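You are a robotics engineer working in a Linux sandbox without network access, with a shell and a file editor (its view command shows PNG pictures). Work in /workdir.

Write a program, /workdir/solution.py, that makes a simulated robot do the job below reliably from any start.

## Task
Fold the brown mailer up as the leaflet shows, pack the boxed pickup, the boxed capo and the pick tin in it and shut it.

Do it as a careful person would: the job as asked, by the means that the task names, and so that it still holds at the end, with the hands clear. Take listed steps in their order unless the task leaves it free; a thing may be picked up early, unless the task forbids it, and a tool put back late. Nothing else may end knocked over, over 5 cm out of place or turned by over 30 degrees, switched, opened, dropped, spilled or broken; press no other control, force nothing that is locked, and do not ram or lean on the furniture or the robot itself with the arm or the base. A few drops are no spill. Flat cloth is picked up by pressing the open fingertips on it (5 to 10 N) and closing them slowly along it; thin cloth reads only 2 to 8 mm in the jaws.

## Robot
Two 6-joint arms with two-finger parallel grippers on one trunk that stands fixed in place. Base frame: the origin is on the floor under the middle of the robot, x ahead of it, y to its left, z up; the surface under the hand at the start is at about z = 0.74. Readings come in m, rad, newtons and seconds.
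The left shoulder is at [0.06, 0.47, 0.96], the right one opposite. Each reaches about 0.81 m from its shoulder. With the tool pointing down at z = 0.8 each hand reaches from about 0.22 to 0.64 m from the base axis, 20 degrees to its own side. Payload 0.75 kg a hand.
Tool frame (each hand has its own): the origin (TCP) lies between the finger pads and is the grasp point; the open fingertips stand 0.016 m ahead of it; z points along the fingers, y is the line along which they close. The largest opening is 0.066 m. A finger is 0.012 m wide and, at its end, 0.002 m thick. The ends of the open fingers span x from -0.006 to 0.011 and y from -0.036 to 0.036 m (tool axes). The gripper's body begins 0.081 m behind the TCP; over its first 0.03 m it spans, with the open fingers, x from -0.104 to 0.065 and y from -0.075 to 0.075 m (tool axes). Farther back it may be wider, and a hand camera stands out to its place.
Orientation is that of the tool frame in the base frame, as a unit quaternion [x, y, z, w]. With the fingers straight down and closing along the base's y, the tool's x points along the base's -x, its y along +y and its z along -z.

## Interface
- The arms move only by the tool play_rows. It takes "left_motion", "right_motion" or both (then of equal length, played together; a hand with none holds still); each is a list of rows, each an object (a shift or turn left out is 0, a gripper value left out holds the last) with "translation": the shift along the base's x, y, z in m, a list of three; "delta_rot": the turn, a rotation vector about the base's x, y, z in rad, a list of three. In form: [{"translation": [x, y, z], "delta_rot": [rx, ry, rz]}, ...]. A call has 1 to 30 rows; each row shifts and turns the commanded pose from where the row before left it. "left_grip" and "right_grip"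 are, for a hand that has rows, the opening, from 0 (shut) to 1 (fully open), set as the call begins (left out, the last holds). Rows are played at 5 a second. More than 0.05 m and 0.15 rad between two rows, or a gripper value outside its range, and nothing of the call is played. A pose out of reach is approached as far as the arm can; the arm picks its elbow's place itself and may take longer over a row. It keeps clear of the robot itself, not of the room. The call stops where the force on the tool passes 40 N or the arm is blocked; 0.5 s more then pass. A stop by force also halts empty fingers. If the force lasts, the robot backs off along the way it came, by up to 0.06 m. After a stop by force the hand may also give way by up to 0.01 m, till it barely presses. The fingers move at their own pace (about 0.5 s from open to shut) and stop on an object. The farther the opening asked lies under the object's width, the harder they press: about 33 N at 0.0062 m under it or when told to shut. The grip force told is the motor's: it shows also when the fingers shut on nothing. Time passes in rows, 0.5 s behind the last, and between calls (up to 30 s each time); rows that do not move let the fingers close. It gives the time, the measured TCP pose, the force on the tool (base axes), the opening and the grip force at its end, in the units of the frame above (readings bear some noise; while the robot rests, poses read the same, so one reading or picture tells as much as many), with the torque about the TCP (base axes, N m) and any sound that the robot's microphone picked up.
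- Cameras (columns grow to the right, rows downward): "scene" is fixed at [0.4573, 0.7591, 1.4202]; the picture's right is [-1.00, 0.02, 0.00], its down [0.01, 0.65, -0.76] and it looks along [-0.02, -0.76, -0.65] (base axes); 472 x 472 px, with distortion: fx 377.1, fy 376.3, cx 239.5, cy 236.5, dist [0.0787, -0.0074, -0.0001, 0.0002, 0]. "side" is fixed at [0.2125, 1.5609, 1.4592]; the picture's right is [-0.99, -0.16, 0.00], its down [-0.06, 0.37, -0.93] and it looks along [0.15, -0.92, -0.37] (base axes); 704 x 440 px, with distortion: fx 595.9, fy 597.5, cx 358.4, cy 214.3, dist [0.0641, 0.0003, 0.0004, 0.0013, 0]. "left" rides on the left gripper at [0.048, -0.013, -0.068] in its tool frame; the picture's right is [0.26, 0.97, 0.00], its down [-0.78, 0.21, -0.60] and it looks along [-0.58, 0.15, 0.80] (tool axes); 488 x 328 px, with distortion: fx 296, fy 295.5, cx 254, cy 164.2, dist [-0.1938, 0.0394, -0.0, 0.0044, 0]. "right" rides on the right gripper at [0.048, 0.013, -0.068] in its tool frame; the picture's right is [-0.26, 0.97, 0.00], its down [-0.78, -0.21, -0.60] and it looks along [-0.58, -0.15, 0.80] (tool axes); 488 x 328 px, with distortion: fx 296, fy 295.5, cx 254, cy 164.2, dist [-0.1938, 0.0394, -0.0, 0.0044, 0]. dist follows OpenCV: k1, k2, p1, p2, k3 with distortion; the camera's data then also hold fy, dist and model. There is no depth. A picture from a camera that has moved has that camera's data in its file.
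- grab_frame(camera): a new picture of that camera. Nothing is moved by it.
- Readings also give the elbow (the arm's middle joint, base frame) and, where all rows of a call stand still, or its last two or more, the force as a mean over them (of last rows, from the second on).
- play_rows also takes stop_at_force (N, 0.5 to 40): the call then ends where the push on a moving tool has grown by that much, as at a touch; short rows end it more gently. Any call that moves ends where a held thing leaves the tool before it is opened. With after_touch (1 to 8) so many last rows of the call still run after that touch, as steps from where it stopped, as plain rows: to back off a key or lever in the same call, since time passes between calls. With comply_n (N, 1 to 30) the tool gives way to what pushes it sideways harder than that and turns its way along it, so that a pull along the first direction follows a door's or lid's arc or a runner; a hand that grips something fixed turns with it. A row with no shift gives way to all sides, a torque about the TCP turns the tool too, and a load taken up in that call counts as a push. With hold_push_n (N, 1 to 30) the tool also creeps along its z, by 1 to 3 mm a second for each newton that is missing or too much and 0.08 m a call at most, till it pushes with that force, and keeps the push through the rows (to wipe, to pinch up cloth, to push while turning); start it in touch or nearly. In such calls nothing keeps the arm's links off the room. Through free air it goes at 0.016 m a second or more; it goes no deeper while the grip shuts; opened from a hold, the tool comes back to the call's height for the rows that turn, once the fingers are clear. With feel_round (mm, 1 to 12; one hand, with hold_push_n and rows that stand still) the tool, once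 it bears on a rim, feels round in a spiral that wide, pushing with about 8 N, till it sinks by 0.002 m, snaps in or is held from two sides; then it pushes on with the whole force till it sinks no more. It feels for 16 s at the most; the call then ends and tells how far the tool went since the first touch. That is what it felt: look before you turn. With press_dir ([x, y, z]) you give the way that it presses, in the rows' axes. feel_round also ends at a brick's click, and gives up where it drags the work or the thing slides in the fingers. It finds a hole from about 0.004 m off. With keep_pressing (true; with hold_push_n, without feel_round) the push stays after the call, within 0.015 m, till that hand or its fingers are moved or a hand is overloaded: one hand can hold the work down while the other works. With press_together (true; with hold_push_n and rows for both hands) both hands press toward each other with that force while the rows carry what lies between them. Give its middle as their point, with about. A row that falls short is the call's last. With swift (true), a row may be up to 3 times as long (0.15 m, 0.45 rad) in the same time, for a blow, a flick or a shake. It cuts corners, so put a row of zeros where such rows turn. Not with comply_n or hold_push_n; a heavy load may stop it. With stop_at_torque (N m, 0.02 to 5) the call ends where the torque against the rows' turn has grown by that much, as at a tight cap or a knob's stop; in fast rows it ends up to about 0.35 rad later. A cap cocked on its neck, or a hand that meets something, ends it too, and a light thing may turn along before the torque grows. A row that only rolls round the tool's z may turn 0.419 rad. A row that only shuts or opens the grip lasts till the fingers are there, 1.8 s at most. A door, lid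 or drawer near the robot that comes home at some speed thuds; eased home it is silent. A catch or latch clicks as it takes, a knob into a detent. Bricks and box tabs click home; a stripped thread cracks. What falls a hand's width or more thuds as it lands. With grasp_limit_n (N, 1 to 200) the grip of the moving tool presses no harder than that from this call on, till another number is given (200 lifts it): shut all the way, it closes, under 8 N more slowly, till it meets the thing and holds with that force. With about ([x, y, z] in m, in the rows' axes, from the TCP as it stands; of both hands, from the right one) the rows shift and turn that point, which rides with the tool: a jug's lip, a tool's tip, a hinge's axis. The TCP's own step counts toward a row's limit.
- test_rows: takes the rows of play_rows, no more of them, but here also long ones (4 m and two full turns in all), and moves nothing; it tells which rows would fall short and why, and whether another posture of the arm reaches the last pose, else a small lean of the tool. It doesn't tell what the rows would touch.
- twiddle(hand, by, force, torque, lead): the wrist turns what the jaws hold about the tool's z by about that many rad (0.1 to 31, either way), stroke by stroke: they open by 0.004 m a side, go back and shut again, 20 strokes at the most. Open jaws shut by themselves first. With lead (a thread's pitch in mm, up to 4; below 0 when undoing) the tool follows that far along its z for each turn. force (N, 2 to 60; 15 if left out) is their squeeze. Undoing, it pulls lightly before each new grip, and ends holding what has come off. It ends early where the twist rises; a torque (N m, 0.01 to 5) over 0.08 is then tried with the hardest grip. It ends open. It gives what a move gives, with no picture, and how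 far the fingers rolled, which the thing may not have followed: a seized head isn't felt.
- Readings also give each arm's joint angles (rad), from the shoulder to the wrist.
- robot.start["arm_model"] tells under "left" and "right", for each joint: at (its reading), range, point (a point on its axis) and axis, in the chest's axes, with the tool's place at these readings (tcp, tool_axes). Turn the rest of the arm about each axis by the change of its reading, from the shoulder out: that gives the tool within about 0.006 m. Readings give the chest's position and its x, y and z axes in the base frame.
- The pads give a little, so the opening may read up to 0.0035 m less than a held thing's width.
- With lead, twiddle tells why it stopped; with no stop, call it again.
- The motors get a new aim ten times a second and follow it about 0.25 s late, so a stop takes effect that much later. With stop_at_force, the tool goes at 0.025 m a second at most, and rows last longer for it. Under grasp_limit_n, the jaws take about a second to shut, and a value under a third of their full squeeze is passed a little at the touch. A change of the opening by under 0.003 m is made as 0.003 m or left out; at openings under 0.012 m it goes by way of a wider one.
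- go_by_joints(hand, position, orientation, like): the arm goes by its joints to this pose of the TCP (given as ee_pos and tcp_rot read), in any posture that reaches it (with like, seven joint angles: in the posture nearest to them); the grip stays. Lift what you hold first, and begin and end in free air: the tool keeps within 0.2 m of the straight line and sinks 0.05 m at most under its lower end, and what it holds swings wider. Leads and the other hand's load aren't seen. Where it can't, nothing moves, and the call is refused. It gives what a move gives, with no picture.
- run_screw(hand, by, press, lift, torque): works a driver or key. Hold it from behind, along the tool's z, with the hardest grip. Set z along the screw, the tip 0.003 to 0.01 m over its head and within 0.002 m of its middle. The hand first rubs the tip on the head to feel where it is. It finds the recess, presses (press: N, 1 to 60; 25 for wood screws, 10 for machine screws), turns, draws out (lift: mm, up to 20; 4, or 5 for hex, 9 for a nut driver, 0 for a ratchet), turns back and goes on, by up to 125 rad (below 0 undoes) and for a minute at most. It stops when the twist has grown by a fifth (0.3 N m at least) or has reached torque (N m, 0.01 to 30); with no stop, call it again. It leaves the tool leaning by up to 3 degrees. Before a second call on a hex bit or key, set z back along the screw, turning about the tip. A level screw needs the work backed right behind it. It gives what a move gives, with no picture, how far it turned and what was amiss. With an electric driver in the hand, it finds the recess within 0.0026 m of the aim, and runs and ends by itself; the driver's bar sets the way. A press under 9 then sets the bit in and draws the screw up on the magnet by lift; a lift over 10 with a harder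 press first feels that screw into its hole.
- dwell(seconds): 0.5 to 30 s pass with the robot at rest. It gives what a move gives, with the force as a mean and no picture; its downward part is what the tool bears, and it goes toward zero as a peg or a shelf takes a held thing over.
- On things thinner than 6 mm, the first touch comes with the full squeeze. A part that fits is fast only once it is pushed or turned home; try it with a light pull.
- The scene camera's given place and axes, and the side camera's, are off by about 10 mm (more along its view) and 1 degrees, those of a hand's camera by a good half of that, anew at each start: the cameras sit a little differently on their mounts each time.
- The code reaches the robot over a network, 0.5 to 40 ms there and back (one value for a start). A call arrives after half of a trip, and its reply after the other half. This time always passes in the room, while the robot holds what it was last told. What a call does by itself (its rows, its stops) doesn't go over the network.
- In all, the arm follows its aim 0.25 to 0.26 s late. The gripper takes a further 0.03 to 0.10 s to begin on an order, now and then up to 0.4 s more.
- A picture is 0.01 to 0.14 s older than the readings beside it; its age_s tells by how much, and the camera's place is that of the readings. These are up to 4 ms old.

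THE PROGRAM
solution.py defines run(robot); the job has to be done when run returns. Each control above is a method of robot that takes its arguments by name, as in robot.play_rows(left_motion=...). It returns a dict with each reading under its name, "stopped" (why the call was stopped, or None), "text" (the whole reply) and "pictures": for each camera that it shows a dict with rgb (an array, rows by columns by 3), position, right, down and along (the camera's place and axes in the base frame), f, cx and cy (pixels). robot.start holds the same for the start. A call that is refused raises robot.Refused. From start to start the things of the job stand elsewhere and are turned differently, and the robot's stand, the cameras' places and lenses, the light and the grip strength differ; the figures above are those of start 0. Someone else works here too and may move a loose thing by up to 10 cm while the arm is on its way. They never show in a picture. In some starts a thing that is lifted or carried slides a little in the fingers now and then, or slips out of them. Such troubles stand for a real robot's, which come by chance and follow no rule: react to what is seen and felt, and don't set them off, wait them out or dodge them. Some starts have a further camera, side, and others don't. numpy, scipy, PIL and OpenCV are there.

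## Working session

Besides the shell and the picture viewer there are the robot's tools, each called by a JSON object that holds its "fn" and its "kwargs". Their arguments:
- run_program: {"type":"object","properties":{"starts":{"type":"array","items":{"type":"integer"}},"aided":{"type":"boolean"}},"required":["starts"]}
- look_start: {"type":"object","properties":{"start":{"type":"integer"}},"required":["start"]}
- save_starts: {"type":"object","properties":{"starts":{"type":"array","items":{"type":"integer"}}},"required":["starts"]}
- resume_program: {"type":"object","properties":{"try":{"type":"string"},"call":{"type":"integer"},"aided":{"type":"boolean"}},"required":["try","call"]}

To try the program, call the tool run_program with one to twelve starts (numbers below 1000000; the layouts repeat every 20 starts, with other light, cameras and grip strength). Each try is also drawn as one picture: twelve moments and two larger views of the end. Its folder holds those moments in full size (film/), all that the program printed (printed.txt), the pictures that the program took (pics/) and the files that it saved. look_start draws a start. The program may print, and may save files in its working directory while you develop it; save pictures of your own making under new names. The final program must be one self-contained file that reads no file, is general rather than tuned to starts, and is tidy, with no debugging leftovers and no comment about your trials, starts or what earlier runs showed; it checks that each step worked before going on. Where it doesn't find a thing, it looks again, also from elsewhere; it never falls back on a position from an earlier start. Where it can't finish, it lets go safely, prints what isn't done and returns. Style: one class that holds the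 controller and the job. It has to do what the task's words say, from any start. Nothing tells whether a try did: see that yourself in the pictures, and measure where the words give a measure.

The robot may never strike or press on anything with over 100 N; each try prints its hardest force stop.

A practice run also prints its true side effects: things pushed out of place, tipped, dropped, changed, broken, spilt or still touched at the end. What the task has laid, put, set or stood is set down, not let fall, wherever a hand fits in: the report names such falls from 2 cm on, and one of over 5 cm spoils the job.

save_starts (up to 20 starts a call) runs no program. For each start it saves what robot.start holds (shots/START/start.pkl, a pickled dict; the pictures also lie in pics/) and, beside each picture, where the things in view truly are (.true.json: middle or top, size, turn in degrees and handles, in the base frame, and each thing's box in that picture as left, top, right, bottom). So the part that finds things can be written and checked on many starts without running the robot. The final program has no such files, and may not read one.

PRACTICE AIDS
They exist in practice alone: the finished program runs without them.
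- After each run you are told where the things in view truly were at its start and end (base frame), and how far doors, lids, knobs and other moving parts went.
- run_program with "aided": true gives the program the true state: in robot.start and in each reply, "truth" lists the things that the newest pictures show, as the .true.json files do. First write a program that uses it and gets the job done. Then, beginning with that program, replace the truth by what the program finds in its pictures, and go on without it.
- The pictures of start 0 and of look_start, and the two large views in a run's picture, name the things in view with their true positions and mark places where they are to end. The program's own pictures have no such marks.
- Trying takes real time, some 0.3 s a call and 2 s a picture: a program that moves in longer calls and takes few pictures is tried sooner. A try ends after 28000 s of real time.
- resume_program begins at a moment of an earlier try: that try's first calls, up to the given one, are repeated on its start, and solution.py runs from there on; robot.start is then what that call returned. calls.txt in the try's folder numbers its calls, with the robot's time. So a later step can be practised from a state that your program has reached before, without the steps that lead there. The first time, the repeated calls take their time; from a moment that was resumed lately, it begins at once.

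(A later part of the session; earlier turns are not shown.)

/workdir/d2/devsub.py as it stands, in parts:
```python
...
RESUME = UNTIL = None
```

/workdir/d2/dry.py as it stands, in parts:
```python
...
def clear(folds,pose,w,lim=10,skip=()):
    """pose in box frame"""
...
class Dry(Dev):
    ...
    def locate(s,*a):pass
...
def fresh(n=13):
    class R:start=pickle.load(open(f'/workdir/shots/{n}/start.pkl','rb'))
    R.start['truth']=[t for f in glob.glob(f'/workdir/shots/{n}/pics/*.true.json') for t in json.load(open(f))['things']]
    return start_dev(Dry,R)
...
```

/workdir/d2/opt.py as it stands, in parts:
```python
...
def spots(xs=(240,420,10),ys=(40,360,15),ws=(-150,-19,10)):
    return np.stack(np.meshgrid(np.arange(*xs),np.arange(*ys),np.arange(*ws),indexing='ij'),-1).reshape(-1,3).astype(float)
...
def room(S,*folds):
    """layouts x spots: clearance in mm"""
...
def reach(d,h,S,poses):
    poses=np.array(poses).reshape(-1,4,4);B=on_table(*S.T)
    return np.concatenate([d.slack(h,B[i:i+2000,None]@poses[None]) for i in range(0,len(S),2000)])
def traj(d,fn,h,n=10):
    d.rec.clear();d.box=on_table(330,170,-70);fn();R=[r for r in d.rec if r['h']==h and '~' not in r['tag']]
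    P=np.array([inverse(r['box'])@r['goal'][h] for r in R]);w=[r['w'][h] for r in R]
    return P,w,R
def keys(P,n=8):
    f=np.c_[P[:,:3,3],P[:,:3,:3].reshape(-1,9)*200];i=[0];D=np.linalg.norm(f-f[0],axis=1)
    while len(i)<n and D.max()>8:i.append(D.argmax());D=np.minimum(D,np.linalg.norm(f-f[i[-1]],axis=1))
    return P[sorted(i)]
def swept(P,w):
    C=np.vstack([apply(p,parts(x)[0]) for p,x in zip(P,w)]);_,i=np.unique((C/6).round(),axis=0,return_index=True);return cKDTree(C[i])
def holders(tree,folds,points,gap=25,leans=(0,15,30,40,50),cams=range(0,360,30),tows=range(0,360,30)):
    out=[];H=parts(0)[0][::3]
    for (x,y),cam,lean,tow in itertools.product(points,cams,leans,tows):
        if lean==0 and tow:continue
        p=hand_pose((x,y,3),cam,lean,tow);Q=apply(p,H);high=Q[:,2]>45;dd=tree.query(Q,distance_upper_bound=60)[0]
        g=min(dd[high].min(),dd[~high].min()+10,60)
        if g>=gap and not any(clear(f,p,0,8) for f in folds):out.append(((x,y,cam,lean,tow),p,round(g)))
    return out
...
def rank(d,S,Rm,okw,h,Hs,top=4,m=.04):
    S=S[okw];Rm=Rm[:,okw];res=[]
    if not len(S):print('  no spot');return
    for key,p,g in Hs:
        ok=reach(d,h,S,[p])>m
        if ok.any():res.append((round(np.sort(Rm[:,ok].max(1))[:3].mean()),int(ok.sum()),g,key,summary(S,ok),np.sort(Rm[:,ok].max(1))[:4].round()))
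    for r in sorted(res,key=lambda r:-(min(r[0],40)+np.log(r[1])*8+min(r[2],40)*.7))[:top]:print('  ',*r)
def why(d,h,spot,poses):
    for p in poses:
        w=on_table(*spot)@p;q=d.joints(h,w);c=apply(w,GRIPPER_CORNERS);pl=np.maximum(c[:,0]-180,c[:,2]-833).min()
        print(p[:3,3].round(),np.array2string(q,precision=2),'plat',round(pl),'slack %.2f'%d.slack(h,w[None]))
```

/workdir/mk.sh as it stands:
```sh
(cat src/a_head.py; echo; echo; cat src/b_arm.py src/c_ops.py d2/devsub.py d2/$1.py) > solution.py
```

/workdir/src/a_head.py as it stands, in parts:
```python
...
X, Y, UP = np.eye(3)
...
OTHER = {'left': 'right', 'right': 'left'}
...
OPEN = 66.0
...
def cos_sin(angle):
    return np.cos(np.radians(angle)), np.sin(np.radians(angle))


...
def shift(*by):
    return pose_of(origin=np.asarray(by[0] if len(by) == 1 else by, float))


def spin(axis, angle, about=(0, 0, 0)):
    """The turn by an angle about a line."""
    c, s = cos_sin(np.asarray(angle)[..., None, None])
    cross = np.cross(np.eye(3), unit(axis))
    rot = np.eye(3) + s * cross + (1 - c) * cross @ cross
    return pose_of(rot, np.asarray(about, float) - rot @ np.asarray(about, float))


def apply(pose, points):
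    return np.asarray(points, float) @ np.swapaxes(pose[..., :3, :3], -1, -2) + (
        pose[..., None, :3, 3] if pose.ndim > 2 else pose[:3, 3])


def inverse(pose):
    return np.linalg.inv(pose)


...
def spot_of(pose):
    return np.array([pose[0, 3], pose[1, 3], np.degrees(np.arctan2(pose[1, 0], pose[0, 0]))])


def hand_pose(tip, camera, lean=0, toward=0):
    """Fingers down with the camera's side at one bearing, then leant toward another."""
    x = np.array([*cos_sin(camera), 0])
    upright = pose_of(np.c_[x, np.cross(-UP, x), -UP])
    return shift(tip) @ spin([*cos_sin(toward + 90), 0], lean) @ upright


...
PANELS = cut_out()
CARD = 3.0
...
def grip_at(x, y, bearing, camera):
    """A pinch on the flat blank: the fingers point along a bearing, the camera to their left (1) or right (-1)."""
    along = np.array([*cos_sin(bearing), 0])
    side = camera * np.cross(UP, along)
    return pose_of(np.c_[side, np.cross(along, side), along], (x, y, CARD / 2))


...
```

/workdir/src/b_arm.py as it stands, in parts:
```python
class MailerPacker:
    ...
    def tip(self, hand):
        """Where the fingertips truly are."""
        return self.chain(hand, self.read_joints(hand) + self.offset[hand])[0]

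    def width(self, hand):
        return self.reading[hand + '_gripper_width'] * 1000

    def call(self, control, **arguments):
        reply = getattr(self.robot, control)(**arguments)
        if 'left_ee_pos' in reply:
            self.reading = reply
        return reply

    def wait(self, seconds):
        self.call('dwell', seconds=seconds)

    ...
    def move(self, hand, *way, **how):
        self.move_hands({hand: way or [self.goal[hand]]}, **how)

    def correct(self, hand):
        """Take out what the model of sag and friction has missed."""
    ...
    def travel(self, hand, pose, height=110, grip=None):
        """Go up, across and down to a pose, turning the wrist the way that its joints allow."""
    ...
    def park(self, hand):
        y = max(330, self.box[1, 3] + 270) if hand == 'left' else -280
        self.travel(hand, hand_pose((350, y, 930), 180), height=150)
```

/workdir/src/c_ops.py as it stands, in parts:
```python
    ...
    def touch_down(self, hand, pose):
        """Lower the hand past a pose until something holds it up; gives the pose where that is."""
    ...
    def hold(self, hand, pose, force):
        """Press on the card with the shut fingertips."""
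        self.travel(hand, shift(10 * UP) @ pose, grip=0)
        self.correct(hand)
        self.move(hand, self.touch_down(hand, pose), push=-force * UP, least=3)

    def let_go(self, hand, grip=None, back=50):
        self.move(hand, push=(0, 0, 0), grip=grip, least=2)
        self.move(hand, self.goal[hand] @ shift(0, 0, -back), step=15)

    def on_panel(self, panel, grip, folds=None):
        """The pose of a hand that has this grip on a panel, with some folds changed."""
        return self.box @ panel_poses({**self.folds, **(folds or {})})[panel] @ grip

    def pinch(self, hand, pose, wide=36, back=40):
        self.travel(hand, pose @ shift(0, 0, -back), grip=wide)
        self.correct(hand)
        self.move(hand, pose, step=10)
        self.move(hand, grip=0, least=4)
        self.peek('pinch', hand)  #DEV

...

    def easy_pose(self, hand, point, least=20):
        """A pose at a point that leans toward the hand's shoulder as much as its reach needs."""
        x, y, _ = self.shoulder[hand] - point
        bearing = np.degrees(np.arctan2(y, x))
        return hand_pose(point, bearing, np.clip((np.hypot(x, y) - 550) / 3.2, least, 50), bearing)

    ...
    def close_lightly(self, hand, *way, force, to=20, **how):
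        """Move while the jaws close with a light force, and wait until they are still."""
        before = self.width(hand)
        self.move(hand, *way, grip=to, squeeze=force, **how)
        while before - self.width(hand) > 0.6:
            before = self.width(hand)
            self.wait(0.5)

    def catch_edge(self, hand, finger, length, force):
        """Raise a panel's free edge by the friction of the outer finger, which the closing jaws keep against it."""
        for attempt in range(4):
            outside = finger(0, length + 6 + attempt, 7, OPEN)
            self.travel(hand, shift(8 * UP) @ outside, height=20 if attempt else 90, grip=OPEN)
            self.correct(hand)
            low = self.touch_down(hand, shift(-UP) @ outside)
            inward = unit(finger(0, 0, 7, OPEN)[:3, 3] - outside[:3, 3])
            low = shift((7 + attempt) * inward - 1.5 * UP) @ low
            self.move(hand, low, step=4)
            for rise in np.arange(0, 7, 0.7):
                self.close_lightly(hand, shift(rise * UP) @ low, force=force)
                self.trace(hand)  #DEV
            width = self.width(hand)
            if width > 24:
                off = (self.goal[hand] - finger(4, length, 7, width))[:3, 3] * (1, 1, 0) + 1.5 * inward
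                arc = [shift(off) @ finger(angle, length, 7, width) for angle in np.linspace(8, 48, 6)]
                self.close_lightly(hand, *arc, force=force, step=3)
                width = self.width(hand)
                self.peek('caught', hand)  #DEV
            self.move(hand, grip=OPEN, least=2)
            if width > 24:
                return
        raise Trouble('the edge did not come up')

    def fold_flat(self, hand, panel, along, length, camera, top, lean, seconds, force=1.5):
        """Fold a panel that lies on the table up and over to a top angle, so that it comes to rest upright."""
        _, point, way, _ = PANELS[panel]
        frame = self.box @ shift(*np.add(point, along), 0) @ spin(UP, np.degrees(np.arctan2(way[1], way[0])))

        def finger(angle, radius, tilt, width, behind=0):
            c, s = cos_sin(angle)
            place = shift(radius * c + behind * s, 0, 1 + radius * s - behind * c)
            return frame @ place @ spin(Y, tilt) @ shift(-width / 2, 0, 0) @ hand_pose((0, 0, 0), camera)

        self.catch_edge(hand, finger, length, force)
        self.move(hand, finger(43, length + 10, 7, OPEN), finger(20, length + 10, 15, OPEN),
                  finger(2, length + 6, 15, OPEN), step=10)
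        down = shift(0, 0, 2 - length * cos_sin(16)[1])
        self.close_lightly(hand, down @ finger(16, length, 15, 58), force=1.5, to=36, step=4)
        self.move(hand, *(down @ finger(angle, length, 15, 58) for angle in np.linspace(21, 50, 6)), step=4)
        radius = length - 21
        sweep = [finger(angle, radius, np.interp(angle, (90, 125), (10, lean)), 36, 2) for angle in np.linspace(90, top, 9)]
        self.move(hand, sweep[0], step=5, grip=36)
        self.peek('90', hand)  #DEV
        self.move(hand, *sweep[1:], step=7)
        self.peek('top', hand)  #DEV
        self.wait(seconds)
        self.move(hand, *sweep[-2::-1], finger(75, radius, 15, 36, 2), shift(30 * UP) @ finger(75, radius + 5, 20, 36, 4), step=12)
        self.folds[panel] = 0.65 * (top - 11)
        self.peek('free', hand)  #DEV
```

```bash
cd /workdir
cat > tmp/o3.py <<'E'
import sys;sys.path.insert(0,'/workdir/d2')
from opt import *
d,_=fresh();S=spots(ws=(-150,-9,10))
HK={'left top':85,'right top':85}
def test(name,h,panel,along,L,top,folds,pts,cams=(-90,90),leans=(20,35)):
    Rm=room(S,folds,{**folds,panel:90})
    for cam,lean in itertools.product(cams,leans):
        d.folds=dict.fromkeys(PANELS,0.)|folds
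        P,w,R=traj(d,lambda:d.fold_flat(h,panel,along,L,cam,top,lean,15),h);cl={}
        for p,x in zip(P[::3],w[::3]):
            for k,v in clear(folds,p,x,15).items():cl[k]=min(v,cl.get(k,99))
        ok=(reach(d,h,S,keys(P))>.04)&(Rm.max(0)>10);print(name,along,cam,lean,cl,ok.sum())
        if ok.any():rank(d,S,Rm,ok,OTHER[h],holders(swept(P[::2],w[::2]),[{**folds,panel:a} for a in(90,top)],pts),top=1)
test('rhook','right','right top',(0,0),72.1,176,{},[(-30,0),(20,0)])
test('lhook','left','left top',(0,0),72.1,176,{'right top':85},[(60,0),(0,0)])
test('lear','left','left back ear',(0,92),58.5,152,HK,[(75,92),(20,92)])
test('rear','right','right back ear',(0,92),58.5,152,HK|{'left back ear':92},[(-60,92),(-30,92)])
for a in(30,70):test('front','right','front',(a,0),69.1,152,HK|{'left back ear':92,'right back ear':92},[(a,35),(a,52)],leans=(35,))
for a in(-30,-70):test('frontL','left','front',(a,0),69.1,152,HK|{'left back ear':92,'right back ear':92},[(a,35),(a,52)],leans=(25,))
E
time python3 tmp/o3.py
```

```text
rhook (0, 0) -90 20 {} 1022
   53 948 44 (-30, 0, 300, 30, 90) x:240..410 y:40..250 w:-120..-30 [47. 55. 57. 59.]
rhook (0, 0) -90 35 {} 1179
   65 1150 50 (20, 0, 210, 40, 120) x:240..410 y:40..280 w:-120..-30 [63. 65. 68. 70.]
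rhook (0, 0) 90 20 {} 448
   27 417 42 (-30, 0, 90, 40, 90) x:240..410 y:40..235 w:-110..-30 [18. 22. 39. 43.]
rhook (0, 0) 90 35 {} 309
   48 303 48 (-30, 0, 30, 30, 60) x:240..410 y:40..265 w:-110..-30 [40. 51. 53. 55.]
lhook (0, 0) -90 20 {} 979
   20 295 60 (60, 0, 330, 30, 30) x:290..410 y:40..220 w:-150..-80 [12. 22. 26. 27.]
lhook (0, 0) -90 35 {} 951
   20 280 60 (60, 0, 330, 30, 30) x:290..410 y:55..220 w:-150..-100 [12. 22. 26. 27.]
lhook (0, 0) 90 20 {} 1916
   35 708 60 (60, 0, 30, 30, 30) x:270..410 y:40..220 w:-150..-70 [26. 37. 41. 44.]
lhook (0, 0) 90 35 {} 1912
   35 708 60 (60, 0, 30, 30, 30) x:270..410 y:40..220 w:-150..-70 [26. 37. 41. 44.]
lear (0, 92) -90 20 {'f-:LI': 4} 1579
   23 429 60 (75, 92, 270, 30, 0) x:240..410 y:40..265 w:-150..-70 [14. 24. 29. 31.]
lear (0, 92) -90 35 {'f-:LI': 4, 'rail:LI': 9} 672
   13 190 60 (75, 92, 270, 30, 0) x:300..410 y:100..265 w:-150..-110 [ 2. 17. 21. 27.]
lear (0, 92) 90 20 {'cam:LI': 10, 'f+:LI': 12} 2724
   38 844 60 (75, 92, 270, 30, 0) x:240..410 y:40..265 w:-150..-70 [34. 37. 42. 44.]
lear (0, 92) 90 35 {'cam:LI': 10, 'f+:LI': 12, 'rail:LI': 14} 2526
   40 899 46 (75, 92, 0, 40, 300) x:240..410 y:40..220 w:-140..-50 [34. 40. 44. 44.]
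rear (0, 92) -90 20 {'cam:RI': 10, 'f-:RI': 12} 619
   26 393 44 (-60, 92, 270, 50, 270) x:240..410 y:40..205 w:-150..-70 [24. 24. 29. 34.]
rear (0, 92) -90 35 {'cam:RI': 10, 'f-:RI': 12, 'rail:RI': 14} 614
   26 613 40 (-30, 92, 0, 15, 210) x:240..410 y:40..205 w:-150..-70 [24. 24. 29. 34.]
rear (0, 92) 90 20 {'f+:RI': 4} 629
   26 404 38 (-60, 92, 270, 50, 270) x:240..410 y:40..205 w:-150..-70 [24. 24. 29. 34.]
rear (0, 92) 90 35 {'f+:RI': 4, 'rail:RI': 9} 588
   26 587 40 (-60, 92, 0, 15, 300) x:240..410 y:40..205 w:-150..-80 [24. 24. 29. 34.]
front (30, 0) -90 35 {} 226
   10 225 44 (30, 52, 300, 30, 120) x:350..410 y:40..145 w:-80..-10 [-1. 14. 15. 20.]
front (30, 0) 90 35 {} 188
   9 182 43 (30, 52, 300, 30, 120) x:370..410 y:40..130 w:-80..-10 [-1. 13. 14. 18.]
front (70, 0) -90 35 {} 277
   3 249 45 (70, 52, 330, 30, 120) x:340..410 y:40..160 w:-80..-10 [-1.  3.  7. 23.]
front (70, 0) 90 35 {} 277
   5 230 42 (70, 52, 330, 30, 120) x:350..410 y:40..160 w:-80..-10 [-1.  7.  9. 23.]
frontL (-30, 0) -90 25 {} 914
   -54 20 42 (-30, 52, 120, 40, 60) x:370..410 y:55..145 w:-150..-130 [-54. -54. -53. -50.]
frontL (-30, 0) 90 25 {} 678
   -54 26 47 (-30, 52, 240, 40, 60) x:350..410 y:55..145 w:-150..-130 [-54. -54. -53. -50.]
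frontL (-70, 0) -90 25 {} 791
   -53 38 31 (-70, 52, 240, 40, 30) x:350..400 y:40..130 w:-150..-120 [-54. -54. -50. -45.]
frontL (-70, 0) 90 25 {} 561
   -53 44 35 (-70, 52, 240, 40, 30) x:340..400 y:40..130 w:-150..-120 [-54. -54. -50. -45.]
real	0m48.612s
user	0m48.529s
sys	0m0.252s
```

```bash
cd /workdir
cat > tmp/o4.py <<'E'
import sys;sys.path.insert(0,'/workdir/d2')
from opt import *
d,_=fresh();S=spots((300,450,8),(60,260,8),(-100,21,5))
HK={'left top':85,'right top':85}
for folds in({},HK):
  Rm=room(S,folds,{**folds,'front':35},{**folds,'front':90})
  for along,lean in((55,35),(85,35),(85,42)):
    d.folds=dict.fromkeys(PANELS,0.)|folds
    P,w,R=traj(d,lambda:d.fold_flat('right','front',(along,0),69.1,-90,152,lean,15),'right')
    ok=(reach(d,'right',S,keys(P))>.03)&(reach(d,'left',S,[hand_pose((along,52,3),300,30,120)])>.03)
    r=np.where(ok,Rm,-99);print(along,lean,r.max(1).round().astype(int),[S[r[i].argmax()] for i in np.argsort(r.max(1))[:3]])
why(d,'right',(380,170,-50),keys(P))
E
time python3 tmp/o4.py
```

```text
55 35 [68 50 33 10  0 34 45 10 74 39 28 15 12 57 41 44 12 55 32 37] [array([332., 108.,   0.]), array([340., 100.,   0.]), array([388., 108., -20.])]
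85 35 [61 43 25  6 -8 34 38  4 70 35 22 14 14 48 36 36 16 44 30 36] [array([356., 172., -50.]), array([340.,  68.,   5.]), array([420.,  92., -30.])]
85 42 [61 43 25  6 -8 34 38  4 70 35 22 14 14 48 36 36 16 44 30 36] [array([356., 172., -50.]), array([340.,  68.,   5.]), array([420.,  92., -30.])]
55 35 [63 56 20 10 -3 34 51 20 74 50 43 29 38 58 56 43 28 64 31 40] [array([356.,  92.,   0.]), array([388., 108., -20.]), array([372.,  76.,   0.])]
85 35 [61 47 18  9 20 31 43  4 71 40 44 21 35 52 48 34 33 57 37 37] [array([364.,  60.,   0.]), array([348., 172., -60.]), array([364.,  60., -55.])]
85 42 [61 47 16  9 20 31 43  4 70 40 41 21 35 52 48 34 32 57 37 37] [array([364.,  60.,   0.]), array([348., 172., -60.]), array([372.,  84., -10.])]
[  85. -104.    4.] [ 1.06 -0.37  0.76 -0.05  1.07  1.95] plat 91 slack 0.22
[ 85. -87.  59.] [ 1.05 -0.38  0.58 -0.04  1.26  1.93] plat 105 slack 0.16
[ 85. -88.  34.] [ 1.07 -0.47  0.86 -0.12  0.93  2.  ] plat 93 slack 0.31
[ 85. -46.  52.] [ 1.03 -0.07 -0.02 -0.06  1.48  1.9 ] plat 132 slack -0.14
[ 85. -37.  55.] [ 1.05 -0.36  0.59 -0.14  1.    1.98] plat 125 slack 0.17
[85. -7. 37.] [ 1.07 -0.41  0.92 -0.61  0.44  2.42] plat 104 slack 0.26
[ 85. -29.  55.] [ 1.06 -0.45  0.85 -0.3   0.69  2.12] plat 121 slack 0.30
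[ 85. -62.  87.] [ 1.06 -0.51  0.77 -0.15  0.98  1.99] plat 107 slack 0.26
real	0m4.413s
user	0m4.344s
sys	0m0.218s
```

```bash
cd /workdir
sed -i 's/np.interp(angle, (90, 125), (10, lean))/np.interp(angle, (90, 125), (20, lean))/; s/finger(75, radius, 15, 36, 2), shift(30 \* UP) @ finger(75, radius + 5, 20, 36, 4)/finger(75, radius, 20, 36, 2), shift(30 * UP) @ finger(75, radius + 5, 20, 36, 4)/' src/c_ops.py; sh mk.sh j1
cat > tmp/o5.py <<'E'
import sys;sys.path.insert(0,'/workdir/d2')
from opt import *
d,_=fresh();S=spots((230,420,10),(60,330,10),(-150,-39,8))
def test(name,h,panel,along,L,top,folds,pts,cam,lean):
    Rm=room(S,folds,{**folds,panel:90})
    d.folds=dict.fromkeys(PANELS,0.)|folds
    P,w,R=traj(d,lambda:d.fold_flat(h,panel,along,L,cam,top,lean,15),h);cl={}
    for p,x in zip(P[::3],w[::3]):
        for k,v in clear(folds,p,x,15).items():cl[k]=min(v,cl.get(k,99))
    ok=(reach(d,h,S,keys(P))>.03)&(Rm.max(0)>0);print(name,along,cam,lean,cl,ok.sum(),np.sort(np.where(ok,Rm,-99).max(1))[:5].round())
    if ok.any():rank(d,S,Rm,ok,OTHER[h],holders(swept(P[::2],w[::2]),[{**folds,panel:a} for a in(90,top)],pts,leans=(15,30,40)),top=2,m=.03)
test('rear','right','right back ear',(0,92),58.5,152,{},[(-60,92),(-30,92)],-90,33)
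test('rear','right','right back ear',(0,92),58.5,152,{},[(-60,92),(-30,92)],90,33)
test('lear','left','left back ear',(0,92),58.5,152,{'right back ear':92},[(75,92),(20,92)],90,20)
E2={'right back ear':92,'left back ear':92}
test('rhook','right','right top',(0,0),72.1,176,E2,[(-30,0),(20,0)],-90,30)
test('lhook','left','left top',(0,0),72.1,176,E2|{'right top':85},[(60,0),(0,0)],90,20)
E
time python3 tmp/o5.py
```

```text
rear (0, 92) -90 33 {} 1694 [28. 43. 49. 58. 74.]
   40 1684 43 (-60, 92, 240, 15, 240) x:230..410 y:60..240 w:-150..-54 [28. 43. 49. 58.]
   40 1683 43 (-60, 92, 270, 15, 240) x:230..410 y:60..240 w:-150..-54 [28. 43. 49. 58.]
rear (0, 92) 90 33 {} 1297 [13. 35. 43. 49. 58.]
   31 1294 46 (-60, 92, 240, 15, 240) x:230..410 y:60..220 w:-150..-62 [13. 35. 43. 49.]
   31 1294 43 (-60, 92, 270, 15, 240) x:230..410 y:60..220 w:-150..-62 [13. 35. 43. 49.]
lear (0, 92) 90 20 {} 6341 [86. 87. 90. 93. 97.]
   28 1298 32 (20, 92, 180, 30, 330) x:230..410 y:60..210 w:-150..-54 [ 6. 29. 49. 58.]
   24 1122 38 (20, 92, 210, 40, 60) x:230..390 y:60..290 w:-150..-94 [12. 24. 37. 40.]
rhook (0, 0) -90 30 {} 2146 [66. 69. 70. 72. 77.]
   68 2090 48 (-30, 0, 0, 30, 60) x:230..410 y:60..290 w:-126..-46 [66. 69. 70. 72.]
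   68 2085 42 (-30, 0, 330, 30, 60) x:230..410 y:60..290 w:-126..-46 [66. 69. 70. 72.]
lhook (0, 0) 90 20 {} 3220 [36. 42. 43. 43. 43.]
   33 1117 60 (60, 0, 270, 15, 0) x:270..410 y:60..200 w:-150..-62 [28. 32. 38. 42.]
   31 1359 60 (60, 0, 0, 30, 0) x:280..410 y:60..240 w:-150..-62 [18. 32. 42. 43.]
real	0m13.545s
user	0m13.609s
sys	0m0.131s
```

```bash
cd /workdir
cat > d2/j1.py <<'E'
def drag(d):
    d.drag(np.array([295,200,-92]));d.locate()
def lefts(d):
    d.hold('right',d.box@hand_pose((75,92,CARD),0,30,0),10);d.locate()
    d.fold_flat('left','left back ear',(0,92),58.5,90,152,20,15);d.let_go('right')
    d.hold('right',d.box@hand_pose((60,0,CARD),0,30,0),12);d.locate()
    d.fold_flat('left','left top',(0,0),72.1,90,174,20,5);d.let_go('right');d.park('right')
def rights(d):
    d.hold('left',d.box@hand_pose((-60,92,CARD),240,15,240),10);d.locate()
    d.fold_flat('right','right back ear',(0,92),58.5,-90,152,33,15);d.let_go('left')
    d.hold('left',d.box@hand_pose((-30,0,CARD),180,20,180),12);d.locate()
    d.fold_flat('right','right top',(0,0),72.1,-90,174,30,5);d.let_go('left');d.park('right')
def carry(d,x,y,w):
    d.pinch('left',d.on_panel('left inner',grip_at(-222,0,0,1)));d.carry('left',np.array([x,y,w]));d.let_go('left',30);d.locate()
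def front(d):
    carry(d,356,170,-55)
    d.hold('left',d.box@hand_pose((70,52,CARD),300,30,120),14);d.locate()
    d.fold_flat('right','front',(70,0),69.1,-90,152,35,15,force=2.5);d.let_go('left')
STAGES=[drag,lefts,rights,front]
E
sed -i "s/self.folds\[panel\] = 0.65 \* (top - 11)/self.folds[panel] = min(0.65 * (top - 11), 85 if 'top' in panel else 99)/" src/c_ops.py
sh mk.sh j1; python3 d2/dry.py
```

```text
drag:2 drag~ l slack 0.04  
drag:2 drag l slack -0.74  
drag:2 drag r slack 0.00  
rights:9 hold~ l   f+:LBE=4
rights:9 hold l   f+:LBE=1
rights:10 fold_flat~ r slack -0.05  
rights:10 fold_flat r slack -0.24  
rights:10 let_go l   f+:LBE=1
front:16 carry l   f+:LI=0 f-:LI=0
calls 180
```

```bash
cd /workdir
cat > tmp/o2.py <<'E'
import sys;sys.path.insert(0,'/workdir/d2')
from opt import *
d,todo=fresh()
todo[0](d)
R=[r for r in d.rec if r['h']=='left' and '~' not in r['tag']]
for r in R[:4]+R[-3:]:why(d,'left',spot_of(r['box']),[inverse(r['box'])@r['goal']['left']])
P,w,R=traj(d,lambda:d.fold_flat('right','right back ear',(0,92),58.5,-90,152,33,15),'right')
why(d,'right',(295,200,-92),keys(P))
S=spots((250,330,10),(120,260,10),(-130,-69,10));ok=reach(d,'right',S,keys(P))>.03
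for w in range(-130,-69,10):print(w,[S[ok&(S[:,0]==x)&(S[:,2]==w),1].max(initial=0) for x in range(250,330,10)])
E
python3 tmp/o2.py
```

```text
[-70.   0.   3.] [-1.01 -0.88  1.85 -0.    0.24  0.  ] plat 14 slack 0.01
[-70.   0.   3.] [-1.01 -0.88  1.85 -0.    0.24  0.  ] plat 14 slack 0.01
[-70.   0.   3.] [-1.01 -0.88  1.85 -0.    0.24  0.  ] plat 14 slack 0.01
[-70.   0.   3.] [-1.01 -0.88  1.85 -0.    0.24  0.  ] plat 14 slack 0.01
[-75.  -7.  26.] [-0.7  -1.2   2.36  0.    0.06  0.  ] plat 18 slack -0.04
[-78. -10.  38.] [-0.7  -1.26  2.37 -0.    0.11  0.  ] plat 21 slack 0.01
[-81. -13.  50.] [-0.7  -1.32  2.38  0.    0.16  0.  ] plat 17 slack 0.03
[132.  92.   4.] [ 1.   -0.09  0.18  0.06  1.37  1.03] plat 141 slack -0.07
[119.  92.  26.] [ 1.01 -0.03 -0.09  0.06  1.5   1.05] plat 141 slack -0.17
[104.  92.  48.] [ 1.03 -0.07 -0.23  0.06  1.53  1.06] plat 142 slack -0.24
[132.  92.  33.] [ 0.98 -0.34  0.61  0.16  1.08  0.95] plat 140 slack 0.18
[97. 92. 42.] [ 1.   -0.18  0.27  0.16  1.22  1.  ] plat 141 slack 0.01
[76. 92. 45.] [ 0.99 -0.23  0.4   0.26  1.03  0.93] plat 142 slack 0.07
[53. 92. 30.] [ 0.99 -0.19  0.41  0.37  0.88  0.86] plat 142 slack 0.04
[98. 92. 77.] [ 0.99 -0.29  0.39  0.19  1.18  0.98] plat 141 slack 0.07
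-130 [np.float64(0.0), np.float64(0.0), np.float64(0.0), np.float64(0.0), np.float64(0.0), np.float64(240.0), np.float64(230.0), np.float64(230.0)]
-120 [np.float64(0.0), np.float64(0.0), np.float64(240.0), np.float64(230.0), np.float64(230.0), np.float64(220.0), np.float64(220.0), np.float64(210.0)]
-110 [np.float64(230.0), np.float64(220.0), np.float64(220.0), np.float64(210.0), np.float64(210.0), np.float64(200.0), np.float64(200.0), np.float64(190.0)]
-100 [np.float64(210.0), np.float64(200.0), np.float64(200.0), np.float64(190.0), np.float64(190.0), np.float64(180.0), np.float64(170.0), np.float64(170.0)]
-90 [np.float64(180.0), np.float64(170.0), np.float64(170.0), np.float64(160.0), np.float64(160.0), np.float64(150.0), np.float64(140.0), np.float64(140.0)]
-80 [np.float64(150.0), np.float64(140.0), np.float64(140.0), np.float64(130.0), np.float64(120.0), np.float64(120.0), np.float64(0.0), np.float64(0.0)]
-70 [np.float64(120.0), np.float64(0.0), np.float64(0.0), np.float64(0.0), np.float64(0.0), np.float64(0.0), np.float64(0.0), np.float64(0.0)]
```

```bash
cd /workdir
python3 - <<'E'
p='/workdir/src/c_ops.py';s=open(p).read()
s=s.replace("finger(0, length + 6 + attempt, 7, OPEN)","finger(0, length + 6 + attempt, 11, OPEN)").replace("finger(0, 0, 7, OPEN)","finger(0, 0, 11, OPEN)").replace("finger(4, length, 7, width)","finger(4, length, 11, width)")
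s=s.replace("finger(angle, length, 7, width) for angle in np.linspace(8, 48, 6)","finger(angle, length, 10 + angle / 4, width) for angle in np.linspace(8, 48, 6)")
s=s.replace("finger(43, length + 10, 7, OPEN), finger(20, length + 10, 15, OPEN)","finger(43, length + 10, 22, OPEN), finger(20, length + 10, 15, OPEN)")
s=s.replace("down @ finger(angle, length, 15, 58) for angle in np.linspace(21, 50, 6)","down @ finger(angle, length, 11 + angle / 5, 58) for angle in np.linspace(21, 50, 6)")
s=s.replace("np.interp(angle, (90, 125), (20, lean))","np.interp(angle, (90, 125), (24, lean))").replace("finger(75, radius, 20, 36, 2), shift(30 * UP) @ finger(75, radius + 5, 20, 36, 4)","finger(75, radius, 24, 36, 2), shift(30 * UP) @ finger(75, radius + 5, 24, 36, 4)")
s=s.replace("def easy_pose(self, hand, point, least=20):","def easy_pose(self, hand, point):").replace("np.clip((np.hypot(x, y) - 550) / 3.2, least, 50)","np.clip((np.hypot(x, y) - 490) / 5, 0, 48)")
open(p,'w').write(s)
E
sed -i 's/(-60,92,CARD),240,15,240/(-45,92,CARD),240,15,240/; s/295,200,-92/295,190,-95/; s/152,20,15/152,24,15/; s/174,20,5/174,24,5/' d2/j1.py
sh mk.sh j1; python3 d2/dry.py
```

```text
drag:2 drag r slack 0.02  
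lefts:4 hold~ r  (5, 'house', 'house') 
lefts:4 hold r  (8, 'house', 'house') 
lefts:5 fold_flat~ l  (24, 'house', 'house') 
rights:10 fold_flat r  (29, 'house', 'rail') 
front:16 carry l slack 0.03  f+:LI=0 f-:LI=0
front:18 fold_flat r  (34, 'cam', 'f+') 
calls 180
```

```bash
cd /workdir
cat > d2/j1.py <<'E'
def drag(d):
    d.drag(np.array([295,190,-95]));d.park('left');d.locate()
def lefts(d):
    d.hold('right',d.box@hand_pose((75,92,CARD),0,30,0),10);d.locate()
    d.fold_flat('left','left back ear',(0,92),58.5,90,152,24,15);d.park('left');d.let_go('right')
    d.hold('right',d.box@hand_pose((60,0,CARD),0,30,0),12);d.locate()
    d.fold_flat('left','left top',(0,0),72.1,90,174,24,5);d.let_go('right');d.park('right')
def rights(d):
    d.hold('left',d.box@hand_pose((-45,92,CARD),270,18,240),10);d.locate()
    d.fold_flat('right','right back ear',(0,92),58.5,-90,152,33,15);d.park('right');d.let_go('left')
    d.hold('left',d.box@hand_pose((-30,0,CARD),180,10,180),12);d.locate()
    d.fold_flat('right','right top',(0,0),72.1,-90,174,30,5);d.park('right');d.let_go('left')
def carry(d,x,y,w):
    d.pinch('left',d.on_panel('left inner',grip_at(-222,0,0,1)));d.carry('left',np.array([x,y,w]));d.let_go('left',30);d.locate()
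def front(d):
    carry(d,356,170,-55)
    d.hold('left',d.box@hand_pose((70,52,CARD),300,30,120),14);d.locate()
    d.fold_flat('right','front',(70,0),69.1,-90,152,35,15,force=2.5);d.park('right');d.let_go('left');d.park('left');d.locate('front','scene','side')
STAGES=[drag,lefts,rights,front]
E
sh mk.sh j1; python3 d2/dry.py
```

```text
drag:2 drag r slack 0.02  
rights:10 fold_flat r  (31, 'rail', 'rail') 
rights:12 fold_flat r  (20, 'house', 'rail') 
front:16 carry l slack 0.03  f+:LI=0 f-:LI=0
front:18 fold_flat r  (34, 'cam', 'f+') 
calls 190
```

```bash
cd /workdir
sed -i 's/(-30,0,CARD),180,10,180/(-45,0,CARD),180,20,180/' d2/j1.py; sh mk.sh j1; python3 d2/dry.py
```

```text
drag:2 drag r slack 0.02  
rights:10 fold_flat r  (31, 'rail', 'rail') 
front:16 carry l slack 0.03  f+:LI=0 f-:LI=0
front:18 fold_flat r  (34, 'cam', 'f+') 
calls 190
```

{"fn": "run_program", "kwargs": {"starts": [33], "aided": true}}

```text
start 33: the program ran to its end; ended at 155 s after 123 calls; force stops 0; side effects: order box back is still touched; picture: runs/034_start33/film.png
truly, at the start (base frame, m): brown mailer middle [0.318, 0.037, 0.741], turned -68.0 degrees; boxed pickup middle [0.357, -0.29, 0.76], turned -87.0 degrees; brown mailer inside top [0.321, 0.038, 0.743], turned -68.0 degrees; boxed capo middle [0.511, -0.283, 0.758], turned -87.0 degrees; pick tin middle [0.434, -0.286, 0.757], turned -87.0 degrees; brown mailer back wall middle [0.407, 0.073, 0.741], turned to -0.0 degrees (shut 90.0, open 0.0); brown mailer front wall middle [0.229, 0.001, 0.741], turned to 0.0 degrees (shut 90.0, open 0.0); brown mailer right outer wall middle [0.369, -0.091, 0.741], turned to 0.0 degrees (shut 90.0, open 0.0); brown mailer right back ear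 middle [0.453, -0.046, 0.741], turned to 0.0 degrees (shut 90.0, open 0.0); brown mailer left back ear middle [0.358, 0.19, 0.741], turned to 0.0 degrees (shut 90.0, open 0.0); brown mailer left outer wall middle [0.266, 0.165, 0.741], turned to 0.0 degrees (shut 90.0, open 0.0); brown mailer lid middle [0.495, 0.108, 0.741], turned to -0.0 degrees (shut 90.0, open 0.0); brown mailer right wall top middle [0.383, -0.126, 0.741], turned to 0.0 degrees (shut 90.0, open 0.0); brown mailer right front ear middle [0.277, -0.117, 0.741], turned to -0.0 degrees (shut 90.0, open 0.0); red goods board middle [0.432, -0.287, 0.744], turned -87.0 degrees; brown mailer left front ear middle [0.182, 0.12, 0.741], turned to -0.0 degrees (shut 90.0, open 0.0)
truly, at the end (base frame, m): brown mailer middle [0.294, 0.171, 0.742], turned -89.0 degrees; boxed pickup middle [0.357, -0.29, 0.76], turned -87.0 degrees; brown mailer inside top [0.298, 0.171, 0.743], turned -89.0 degrees; boxed capo middle [0.511, -0.283, 0.758], turned -87.0 degrees; pick tin middle [0.434, -0.286, 0.757], turned -87.0 degrees; brown mailer right back ear middle [0.39, 0.044, 0.742], turned to 0.0 degrees (shut 90.0, open 0.0); brown mailer left back ear middle [0.387, 0.299, 0.742], turned to 0.8 degrees (shut 90.0, open 0.0); brown mailer back wall middle [0.39, 0.172, 0.741], turned to -0.0 degrees (shut 90.0, open 0.0); brown mailer right lid wing middle [0.487, 0.055, 0.742], turned to 0.1 degrees (shut 90.0, open 0.0); brown mailer left outer wall middle [0.292, 0.309, 0.742], turned to -0.0 degrees (shut 90.0, open 0.0); brown mailer right outer wall middle [0.296, 0.033, 0.742], turned to 0.0 degrees (shut 90.0, open 0.0); brown mailer left lid wing middle [0.483, 0.291, 0.742], turned to 0.0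 degrees (shut 90.0, open 0.0); brown mailer left wall top middle [0.292, 0.346, 0.742], turned to -0.0 degrees (shut 90.0, open 0.0); brown mailer lid middle [0.484, 0.173, 0.742], turned to 0.0 degrees (shut 90.0, open 0.0); brown mailer right wall top middle [0.296, -0.005, 0.742], turned to -0.0 degrees (shut 90.0, open 0.0); brown mailer left inner wall middle [0.291, 0.384, 0.742], turned to 0.0 degrees (shut 90.0, open 0.0)
truly, parts that move: brown mailer back wall turns from 90 (shut) to 0 (open) degrees: -0 at the start, -0 to -0 on the way, -0 at the end; brown mailer front wall turns from 90 (shut) to 0 (open) degrees: 0 at the start, 0 to 0 on the way, 0 at the end; brown mailer right outer wall turns from 90 (shut) to 0 (open) degrees: 0 at the start, 0 to 0 on the way, 0 at the end; brown mailer right back ear turns from 90 (shut) to 0 (open) degrees: 0 at the start, 0 to 0 on the way, 0 at the end; brown mailer left back ear turns from 90 (shut) to 0 (open) degrees: 0 at the start, 0 to 4.2 on the way, 0.8 at the end; brown mailer left outer wall turns from 90 (shut) to 0 (open) degrees: 0 at the start, 0 to 0 on the way, -0 at the end; brown mailer lid turns from 90 (shut) to 0 (open) degrees: -0 at the start, -0 to -0 on the way, 0 at the end; brown mailer right wall top turns from 90 (shut) to 0 (open) degrees: 0 at the start, -0.1 to 0 on the way, -0 at the end
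20 at: box[17. -2.  7.] 
CHECK drag 21 t=30 [292. 173. -88.] 
27 at: box[ 1. -0.  0.] 
    5.8/63 6.8/56 7.1/56 10.0/56
48 caught: box[ 2. -0.  0.]  w18.4 e[-2. -1. -1.]
    6.2/64 6.9/57 8.3/54 9.9/54
72 caught: box[2. 1. 0.]  w19.6 e[-0. -2. -1.]
    6.3/66 7.2/56 8.2/56 9.8/53
93 caught: box[ 2.  1. -1.]  w18.2 e[-1. -2. -1.]
    6.0/63 7.3/57 7.8/57 9.2/53
118 caught: box[ 1.  2. -1.]  w18.0 e[-0. -3. -2.]
TROUBLE 119 the edge did not come up ['lefts', 'fold_flat', 'catch_edge']
123 end: box[ 1.  2. -1.]  w66.0 e[-0. -3. -1.] w0.0 e[ 5.  1. -1.]
```

```bash
cd /workdir; cat runs/034_start33/calls.txt | sed -n 18,30p | cut -c1-100
cat > d2/j2.py <<'E'
def drag(d):pass
def probe(d,panel,along,length,camera,tilt,force,pre,rows,hand='left',press=1.5):
    _, point, way, _ = PANELS[panel]
    frame = d.box @ shift(*np.add(point, along), 0) @ spin(UP, np.degrees(np.arctan2(way[1], way[0])))
    def finger(x,z,width):return frame @ shift(x,0,z) @ spin(Y, tilt) @ shift(-width / 2, 0, 0) @ hand_pose((0, 0, 0), camera)
    def st(tag):
        d.call('grab_frame',camera=hand);w=d.width(hand);p=apply(inverse(frame)@d.tip(hand),(0,w/2*np.sign(camera),0))
        print(f'{tag} x{p[0]-length:.1f} z{p[2]:.1f} w{w:.1f} edge{length*np.radians(d.now[panel]):.1f}',end=' | ')
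    print('\n',tilt,force,pre,rows,end=': ')
    o=finger(length+6,1,OPEN);d.travel(hand,shift(8*UP)@o,height=20 if d.goal[hand][2,3]<800 else 90,grip=OPEN);d.correct(hand)
    low=d.touch_down(hand,shift(-UP)@o);inw=-frame[:3,0]
    low=shift(pre*inw-press*UP)@low;d.move(hand,low,step=4)
    d.close_lightly(hand,low,force=force);d.wait(.5);st('c')
    if rows:
        d.move(hand,shift((press+9)*UP)@low,grip=20,squeeze=force,least=rows)
    else:
        for k in range(1,8):
            d.close_lightly(hand,shift((press+9)*k/7*UP)@low,force=force)
            if k in(2,4):st(k)
    st('up');d.wait(2);st('2s');d.move(hand,grip=OPEN,least=2);d.move(hand,shift(-4*inw)@d.goal[hand])
def tests(d):
    d.hold('right',d.box@hand_pose((75,92,CARD),0,30,0),10);d.locate()
    for v in((11,1.5,7,0),(11,1.5,7,3),(6,1.5,7,0),(6,1.5,7,3),(6,3,7,3),(2,1.5,7,3),(6,1.5,2,3),(11,4,4,3)):
        probe(d,'left back ear',(0,92),58.5,90,*v)
STAGES=[drag,tests];RESUME=('034_start33','drag')
E
sh mk.sh j2
```

```text
18 28.1 s play_rows
19 28.8 s play_rows
20 28.9 s grab_frame
21 29.9 s dwell
22 32.2 s play_rows
23 33.6 s play_rows
24 34.3 s play_rows
25 35.6 s play_rows
26 36.8 s play_rows
27 36.8 s grab_frame
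28 39.1 s play_rows
29 40.3 s play_rows
30 41.0 s play_rows
```

{"fn": "resume_program", "kwargs": {"try": "034_start33", "call": 21, "aided": true}}

```text
start 33: the program ran to its end; ended at 202 s after 145 calls; force stops 0; side effects: order box back is still touched; picture: runs/035_start33/film.png
truly, at the start (base frame, m): brown mailer middle [0.318, 0.037, 0.741], turned -68.0 degrees; boxed pickup middle [0.357, -0.29, 0.76], turned -87.0 degrees; brown mailer inside top [0.321, 0.038, 0.743], turned -68.0 degrees; boxed capo middle [0.511, -0.283, 0.758], turned -87.0 degrees; pick tin middle [0.434, -0.286, 0.757], turned -87.0 degrees; brown mailer back wall middle [0.407, 0.073, 0.741], turned to -0.0 degrees (shut 90.0, open 0.0); brown mailer front wall middle [0.229, 0.001, 0.741], turned to 0.0 degrees (shut 90.0, open 0.0); brown mailer right outer wall middle [0.369, -0.091, 0.741], turned to 0.0 degrees (shut 90.0, open 0.0); brown mailer right back ear middle [0.453, -0.046, 0.741], turned to 0.0 degrees (shut 90.0, open 0.0); brown mailer left back ear middle [0.358, 0.19, 0.741], turned to 0.0 degrees (shut 90.0, open 0.0); brown mailer left outer wall middle [0.266, 0.165, 0.741], turned to 0.0 degrees (shut 90.0, open 0.0); brown mailer lid middle [0.495, 0.108, 0.741], turned to -0.0 degrees (shut 90.0, open 0.0); brown mailer right wall top middle [0.383, -0.126, 0.741], turned to 0.0 degrees (shut 90.0, open 0.0); brown mailer right front ear middle [0.277, -0.117, 0.741], turned to -0.0 degrees (shut 90.0, open 0.0); red goods board middle [0.432, -0.287, 0.744], turned -87.0 degrees; brown mailer left front ear middle [0.182, 0.12, 0.741], turned to -0.0 degrees (shut 90.0, open 0.0)
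truly, at the end (base frame, m): brown mailer middle [0.294, 0.171, 0.742], turned -89.0 degrees; boxed pickup middle [0.357, -0.29, 0.76], turned -87.0 degrees; brown mailer inside top [0.298, 0.171, 0.743], turned -89.0 degrees; boxed capo middle [0.511, -0.283, 0.758], turned -87.0 degrees; pick tin middle [0.434, -0.286, 0.757], turned -87.0 degrees; brown mailer left back ear middle [0.386, 0.3, 0.742], turned to -0.0 degrees (shut 90.0, open 0.0); brown mailer right back ear middle [0.39, 0.045, 0.742], turned to 0.0 degrees (shut 90.0, open 0.0); brown mailer back wall middle [0.39, 0.172, 0.741], turned to -0.0 degrees (shut 90.0, open 0.0); brown mailer left outer wall middle [0.292, 0.309, 0.742], turned to -0.0 degrees (shut 90.0, open 0.0); brown mailer left wall top middle [0.291, 0.346, 0.742], turned to -0.0 degrees (shut 90.0, open 0.0); brown mailer right lid wing middle [0.486, 0.056, 0.742], turned to 0.1 degrees (shut 90.0, open 0.0); brown mailer left lid wing middle [0.483, 0.291, 0.742], turned to 0.0 degrees (shut 90.0, open 0.0); brown mailer right outer wall middle [0.296, 0.033, 0.742], turned to 0.0 degrees (shut 90.0, open 0.0); brown mailer left inner wall middle [0.29, 0.384, 0.742], turned to 0.0 degrees (shut 90.0, open 0.0); brown mailer lid middle [0.484, 0.174, 0.741], turned to 0.0 degrees (shut 90.0, open 0.0); brown mailer right wall top middle [0.296, -0.005, 0.742], turned to -0.0 degrees (shut 90.0, open 0.0)
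truly, parts that move: brown mailer back wall turns from 90 (shut) to 0 (open) degrees: -0 at the start, -0 to -0 on the way, -0 at the end; brown mailer front wall turns from 90 (shut) to 0 (open) degrees: 0 at the start, 0 to 0 on the way, 0 at the end; brown mailer right outer wall turns from 90 (shut) to 0 (open) degrees: 0 at the start, 0 to 0 on the way, 0 at the end; brown mailer right back ear turns from 90 (shut) to 0 (open) degrees: 0 at the start, 0 to 0 on the way, 0 at the end; brown mailer left back ear turns from 90 (shut) to 0 (open) degrees: 0 at the start, 0 to 9.2 on the way, -0 at the end; brown mailer left outer wall turns from 90 (shut) to 0 (open) degrees: 0 at the start, 0 to 0 on the way, -0 at the end; brown mailer lid turns from 90 (shut) to 0 (open) degrees: -0 at the start, -0 to -0 on the way, 0 at the end; brown mailer right wall top turns from 90 (shut) to 0 (open) degrees: 0 at the start, -0.1 to 0 on the way, -0 at the end
27 at: box[ 1. -0.  0.] 

 11 1.5 7 0: c x4.2 z0.1 w62.8 edge0.0 | 2 x-2.3 z1.4 w58.4 edge0.8 | 4 x-2.2 z4.3 w58.4 edge3.7 | up x-2.8 z9.3 w54.4 edge8.9 | 2s x-2.9 z9.8 w54.6 edge9.4 | 
 11 1.5 7 3: c x5.5 z0.4 w66.0 edge0.0 | up x-9.4 z10.2 w49.6 edge0.0 | 2s x-24.5 z14.0 w19.6 edge0.0 | 
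 6 1.5 7 0: c x5.5 z0.3 w64.0 edge0.0 | 2 x-3.0 z1.0 w56.6 edge0.5 | 4 x-3.0 z2.5 w56.6 edge2.1 | up x-3.4 z7.3 w52.8 edge6.8 | 2s x-3.4 z7.8 w52.8 edge7.4 | 
 6 1.5 7 3: c x6.0 z0.1 w63.2 edge0.2 | up x-11.3 z8.9 w43.0 edge0.2 | 2s x-24.1 z11.0 w19.0 edge0.2 | 
 6 3 7 3: c x5.5 z0.1 w63.0 edge0.2 | up x-10.6 z8.1 w46.0 edge0.7 | 2s x-24.7 z10.2 w19.0 edge0.7 | 
 2 1.5 7 3: c x-3.7 z0.9 w57.2 edge0.7 | up x-23.7 z8.7 w19.2 edge1.4 | 2s x-23.9 z9.2 w19.2 edge1.4 | 
 6 1.5 2 3: c x2.7 z0.2 w60.2 edge1.4 | up x-12.5 z9.0 w32.0 edge1.4 | 2s x-18.1 z10.3 w19.8 edge1.4 | 
 11 4 4 3: c x4.9 z0.1 w54.0 edge1.4 | up x-3.9 z7.8 w44.2 edge7.4 | 2s x-4.3 z9.1 w37.0 edge8.6 | CHECK tests 166 t=202 [292. 172. -88.]
```

```bash
cd /workdir
cat > d2/j2.py <<'E'
def drag(d):pass
def probe(d,panel,along,length,camera,tilt,force,pre,grow,hand='left',press=1.5):
    _, point, way, _ = PANELS[panel]
    frame = d.box @ shift(*np.add(point, along), 0) @ spin(UP, np.degrees(np.arctan2(way[1], way[0])))
    def finger(a,r,t,width):
        c,s=cos_sin(a);return frame @ shift(r*c,0,1+r*s) @ spin(Y, t) @ shift(-width / 2, 0, 0) @ hand_pose((0, 0, 0), camera)
    def st(tag):
        d.call('grab_frame',camera=hand);w=d.width(hand);p=apply(inverse(frame)@d.tip(hand),(0,w/2*np.sign(camera),0));c,s=cos_sin(d.now[panel])
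        print(f'{tag} r{p[0]*c+(p[2]-1.5)*s-length:.1f} t{(p[2]-1.5)*c-p[0]*s:.1f} w{w:.0f} a{d.now[panel]:.1f}',end=' | ')
    print('\n',tilt,force,pre,grow,end=': ')
    o=finger(0,length+6,tilt,OPEN);d.travel(hand,shift(8*UP)@o,height=20 if d.goal[hand][2,3]<800 else 90,grip=OPEN);d.correct(hand)
    low=d.touch_down(hand,shift(-UP)@o);inw=-frame[:3,0]
    low=shift(pre*inw-press*UP)@low;d.move(hand,low,step=4)
    for rise in np.arange(0,7,.7):d.close_lightly(hand,shift(rise*UP)@low,force=force)
    st('c');w=d.width(hand);off=(d.goal[hand]-finger(4,length,tilt,w))[:3,3]*(1,1,0)+1.5*inw
    for a in (8,12,16,24,32,40,48):
        d.close_lightly(hand,shift(off)@finger(a,length,tilt+grow*(a-4),w),force=force,step=3);st(a)
        if d.width(hand)<22:break
    d.move(hand,grip=OPEN,least=2);d.move(hand,shift(-4*inw)@d.goal[hand])
def tests(d):
    d.hold('right',d.box@hand_pose((75,92,CARD),0,30,0),10);d.locate()
    probe(d,'left back ear',(0,92),58.5,90,11,1.5,7,.25)
    d.let_go('right');d.park('left');d.hold('right',d.box@hand_pose((60,0,CARD),0,30,0),12);d.locate()
    probe(d,'left top',(0,0),72.1,90,11,1.5,7,.25)
STAGES=[drag,tests];RESUME=('034_start33','drag')
E
sh mk.sh j2
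```

```text
(no output)
```

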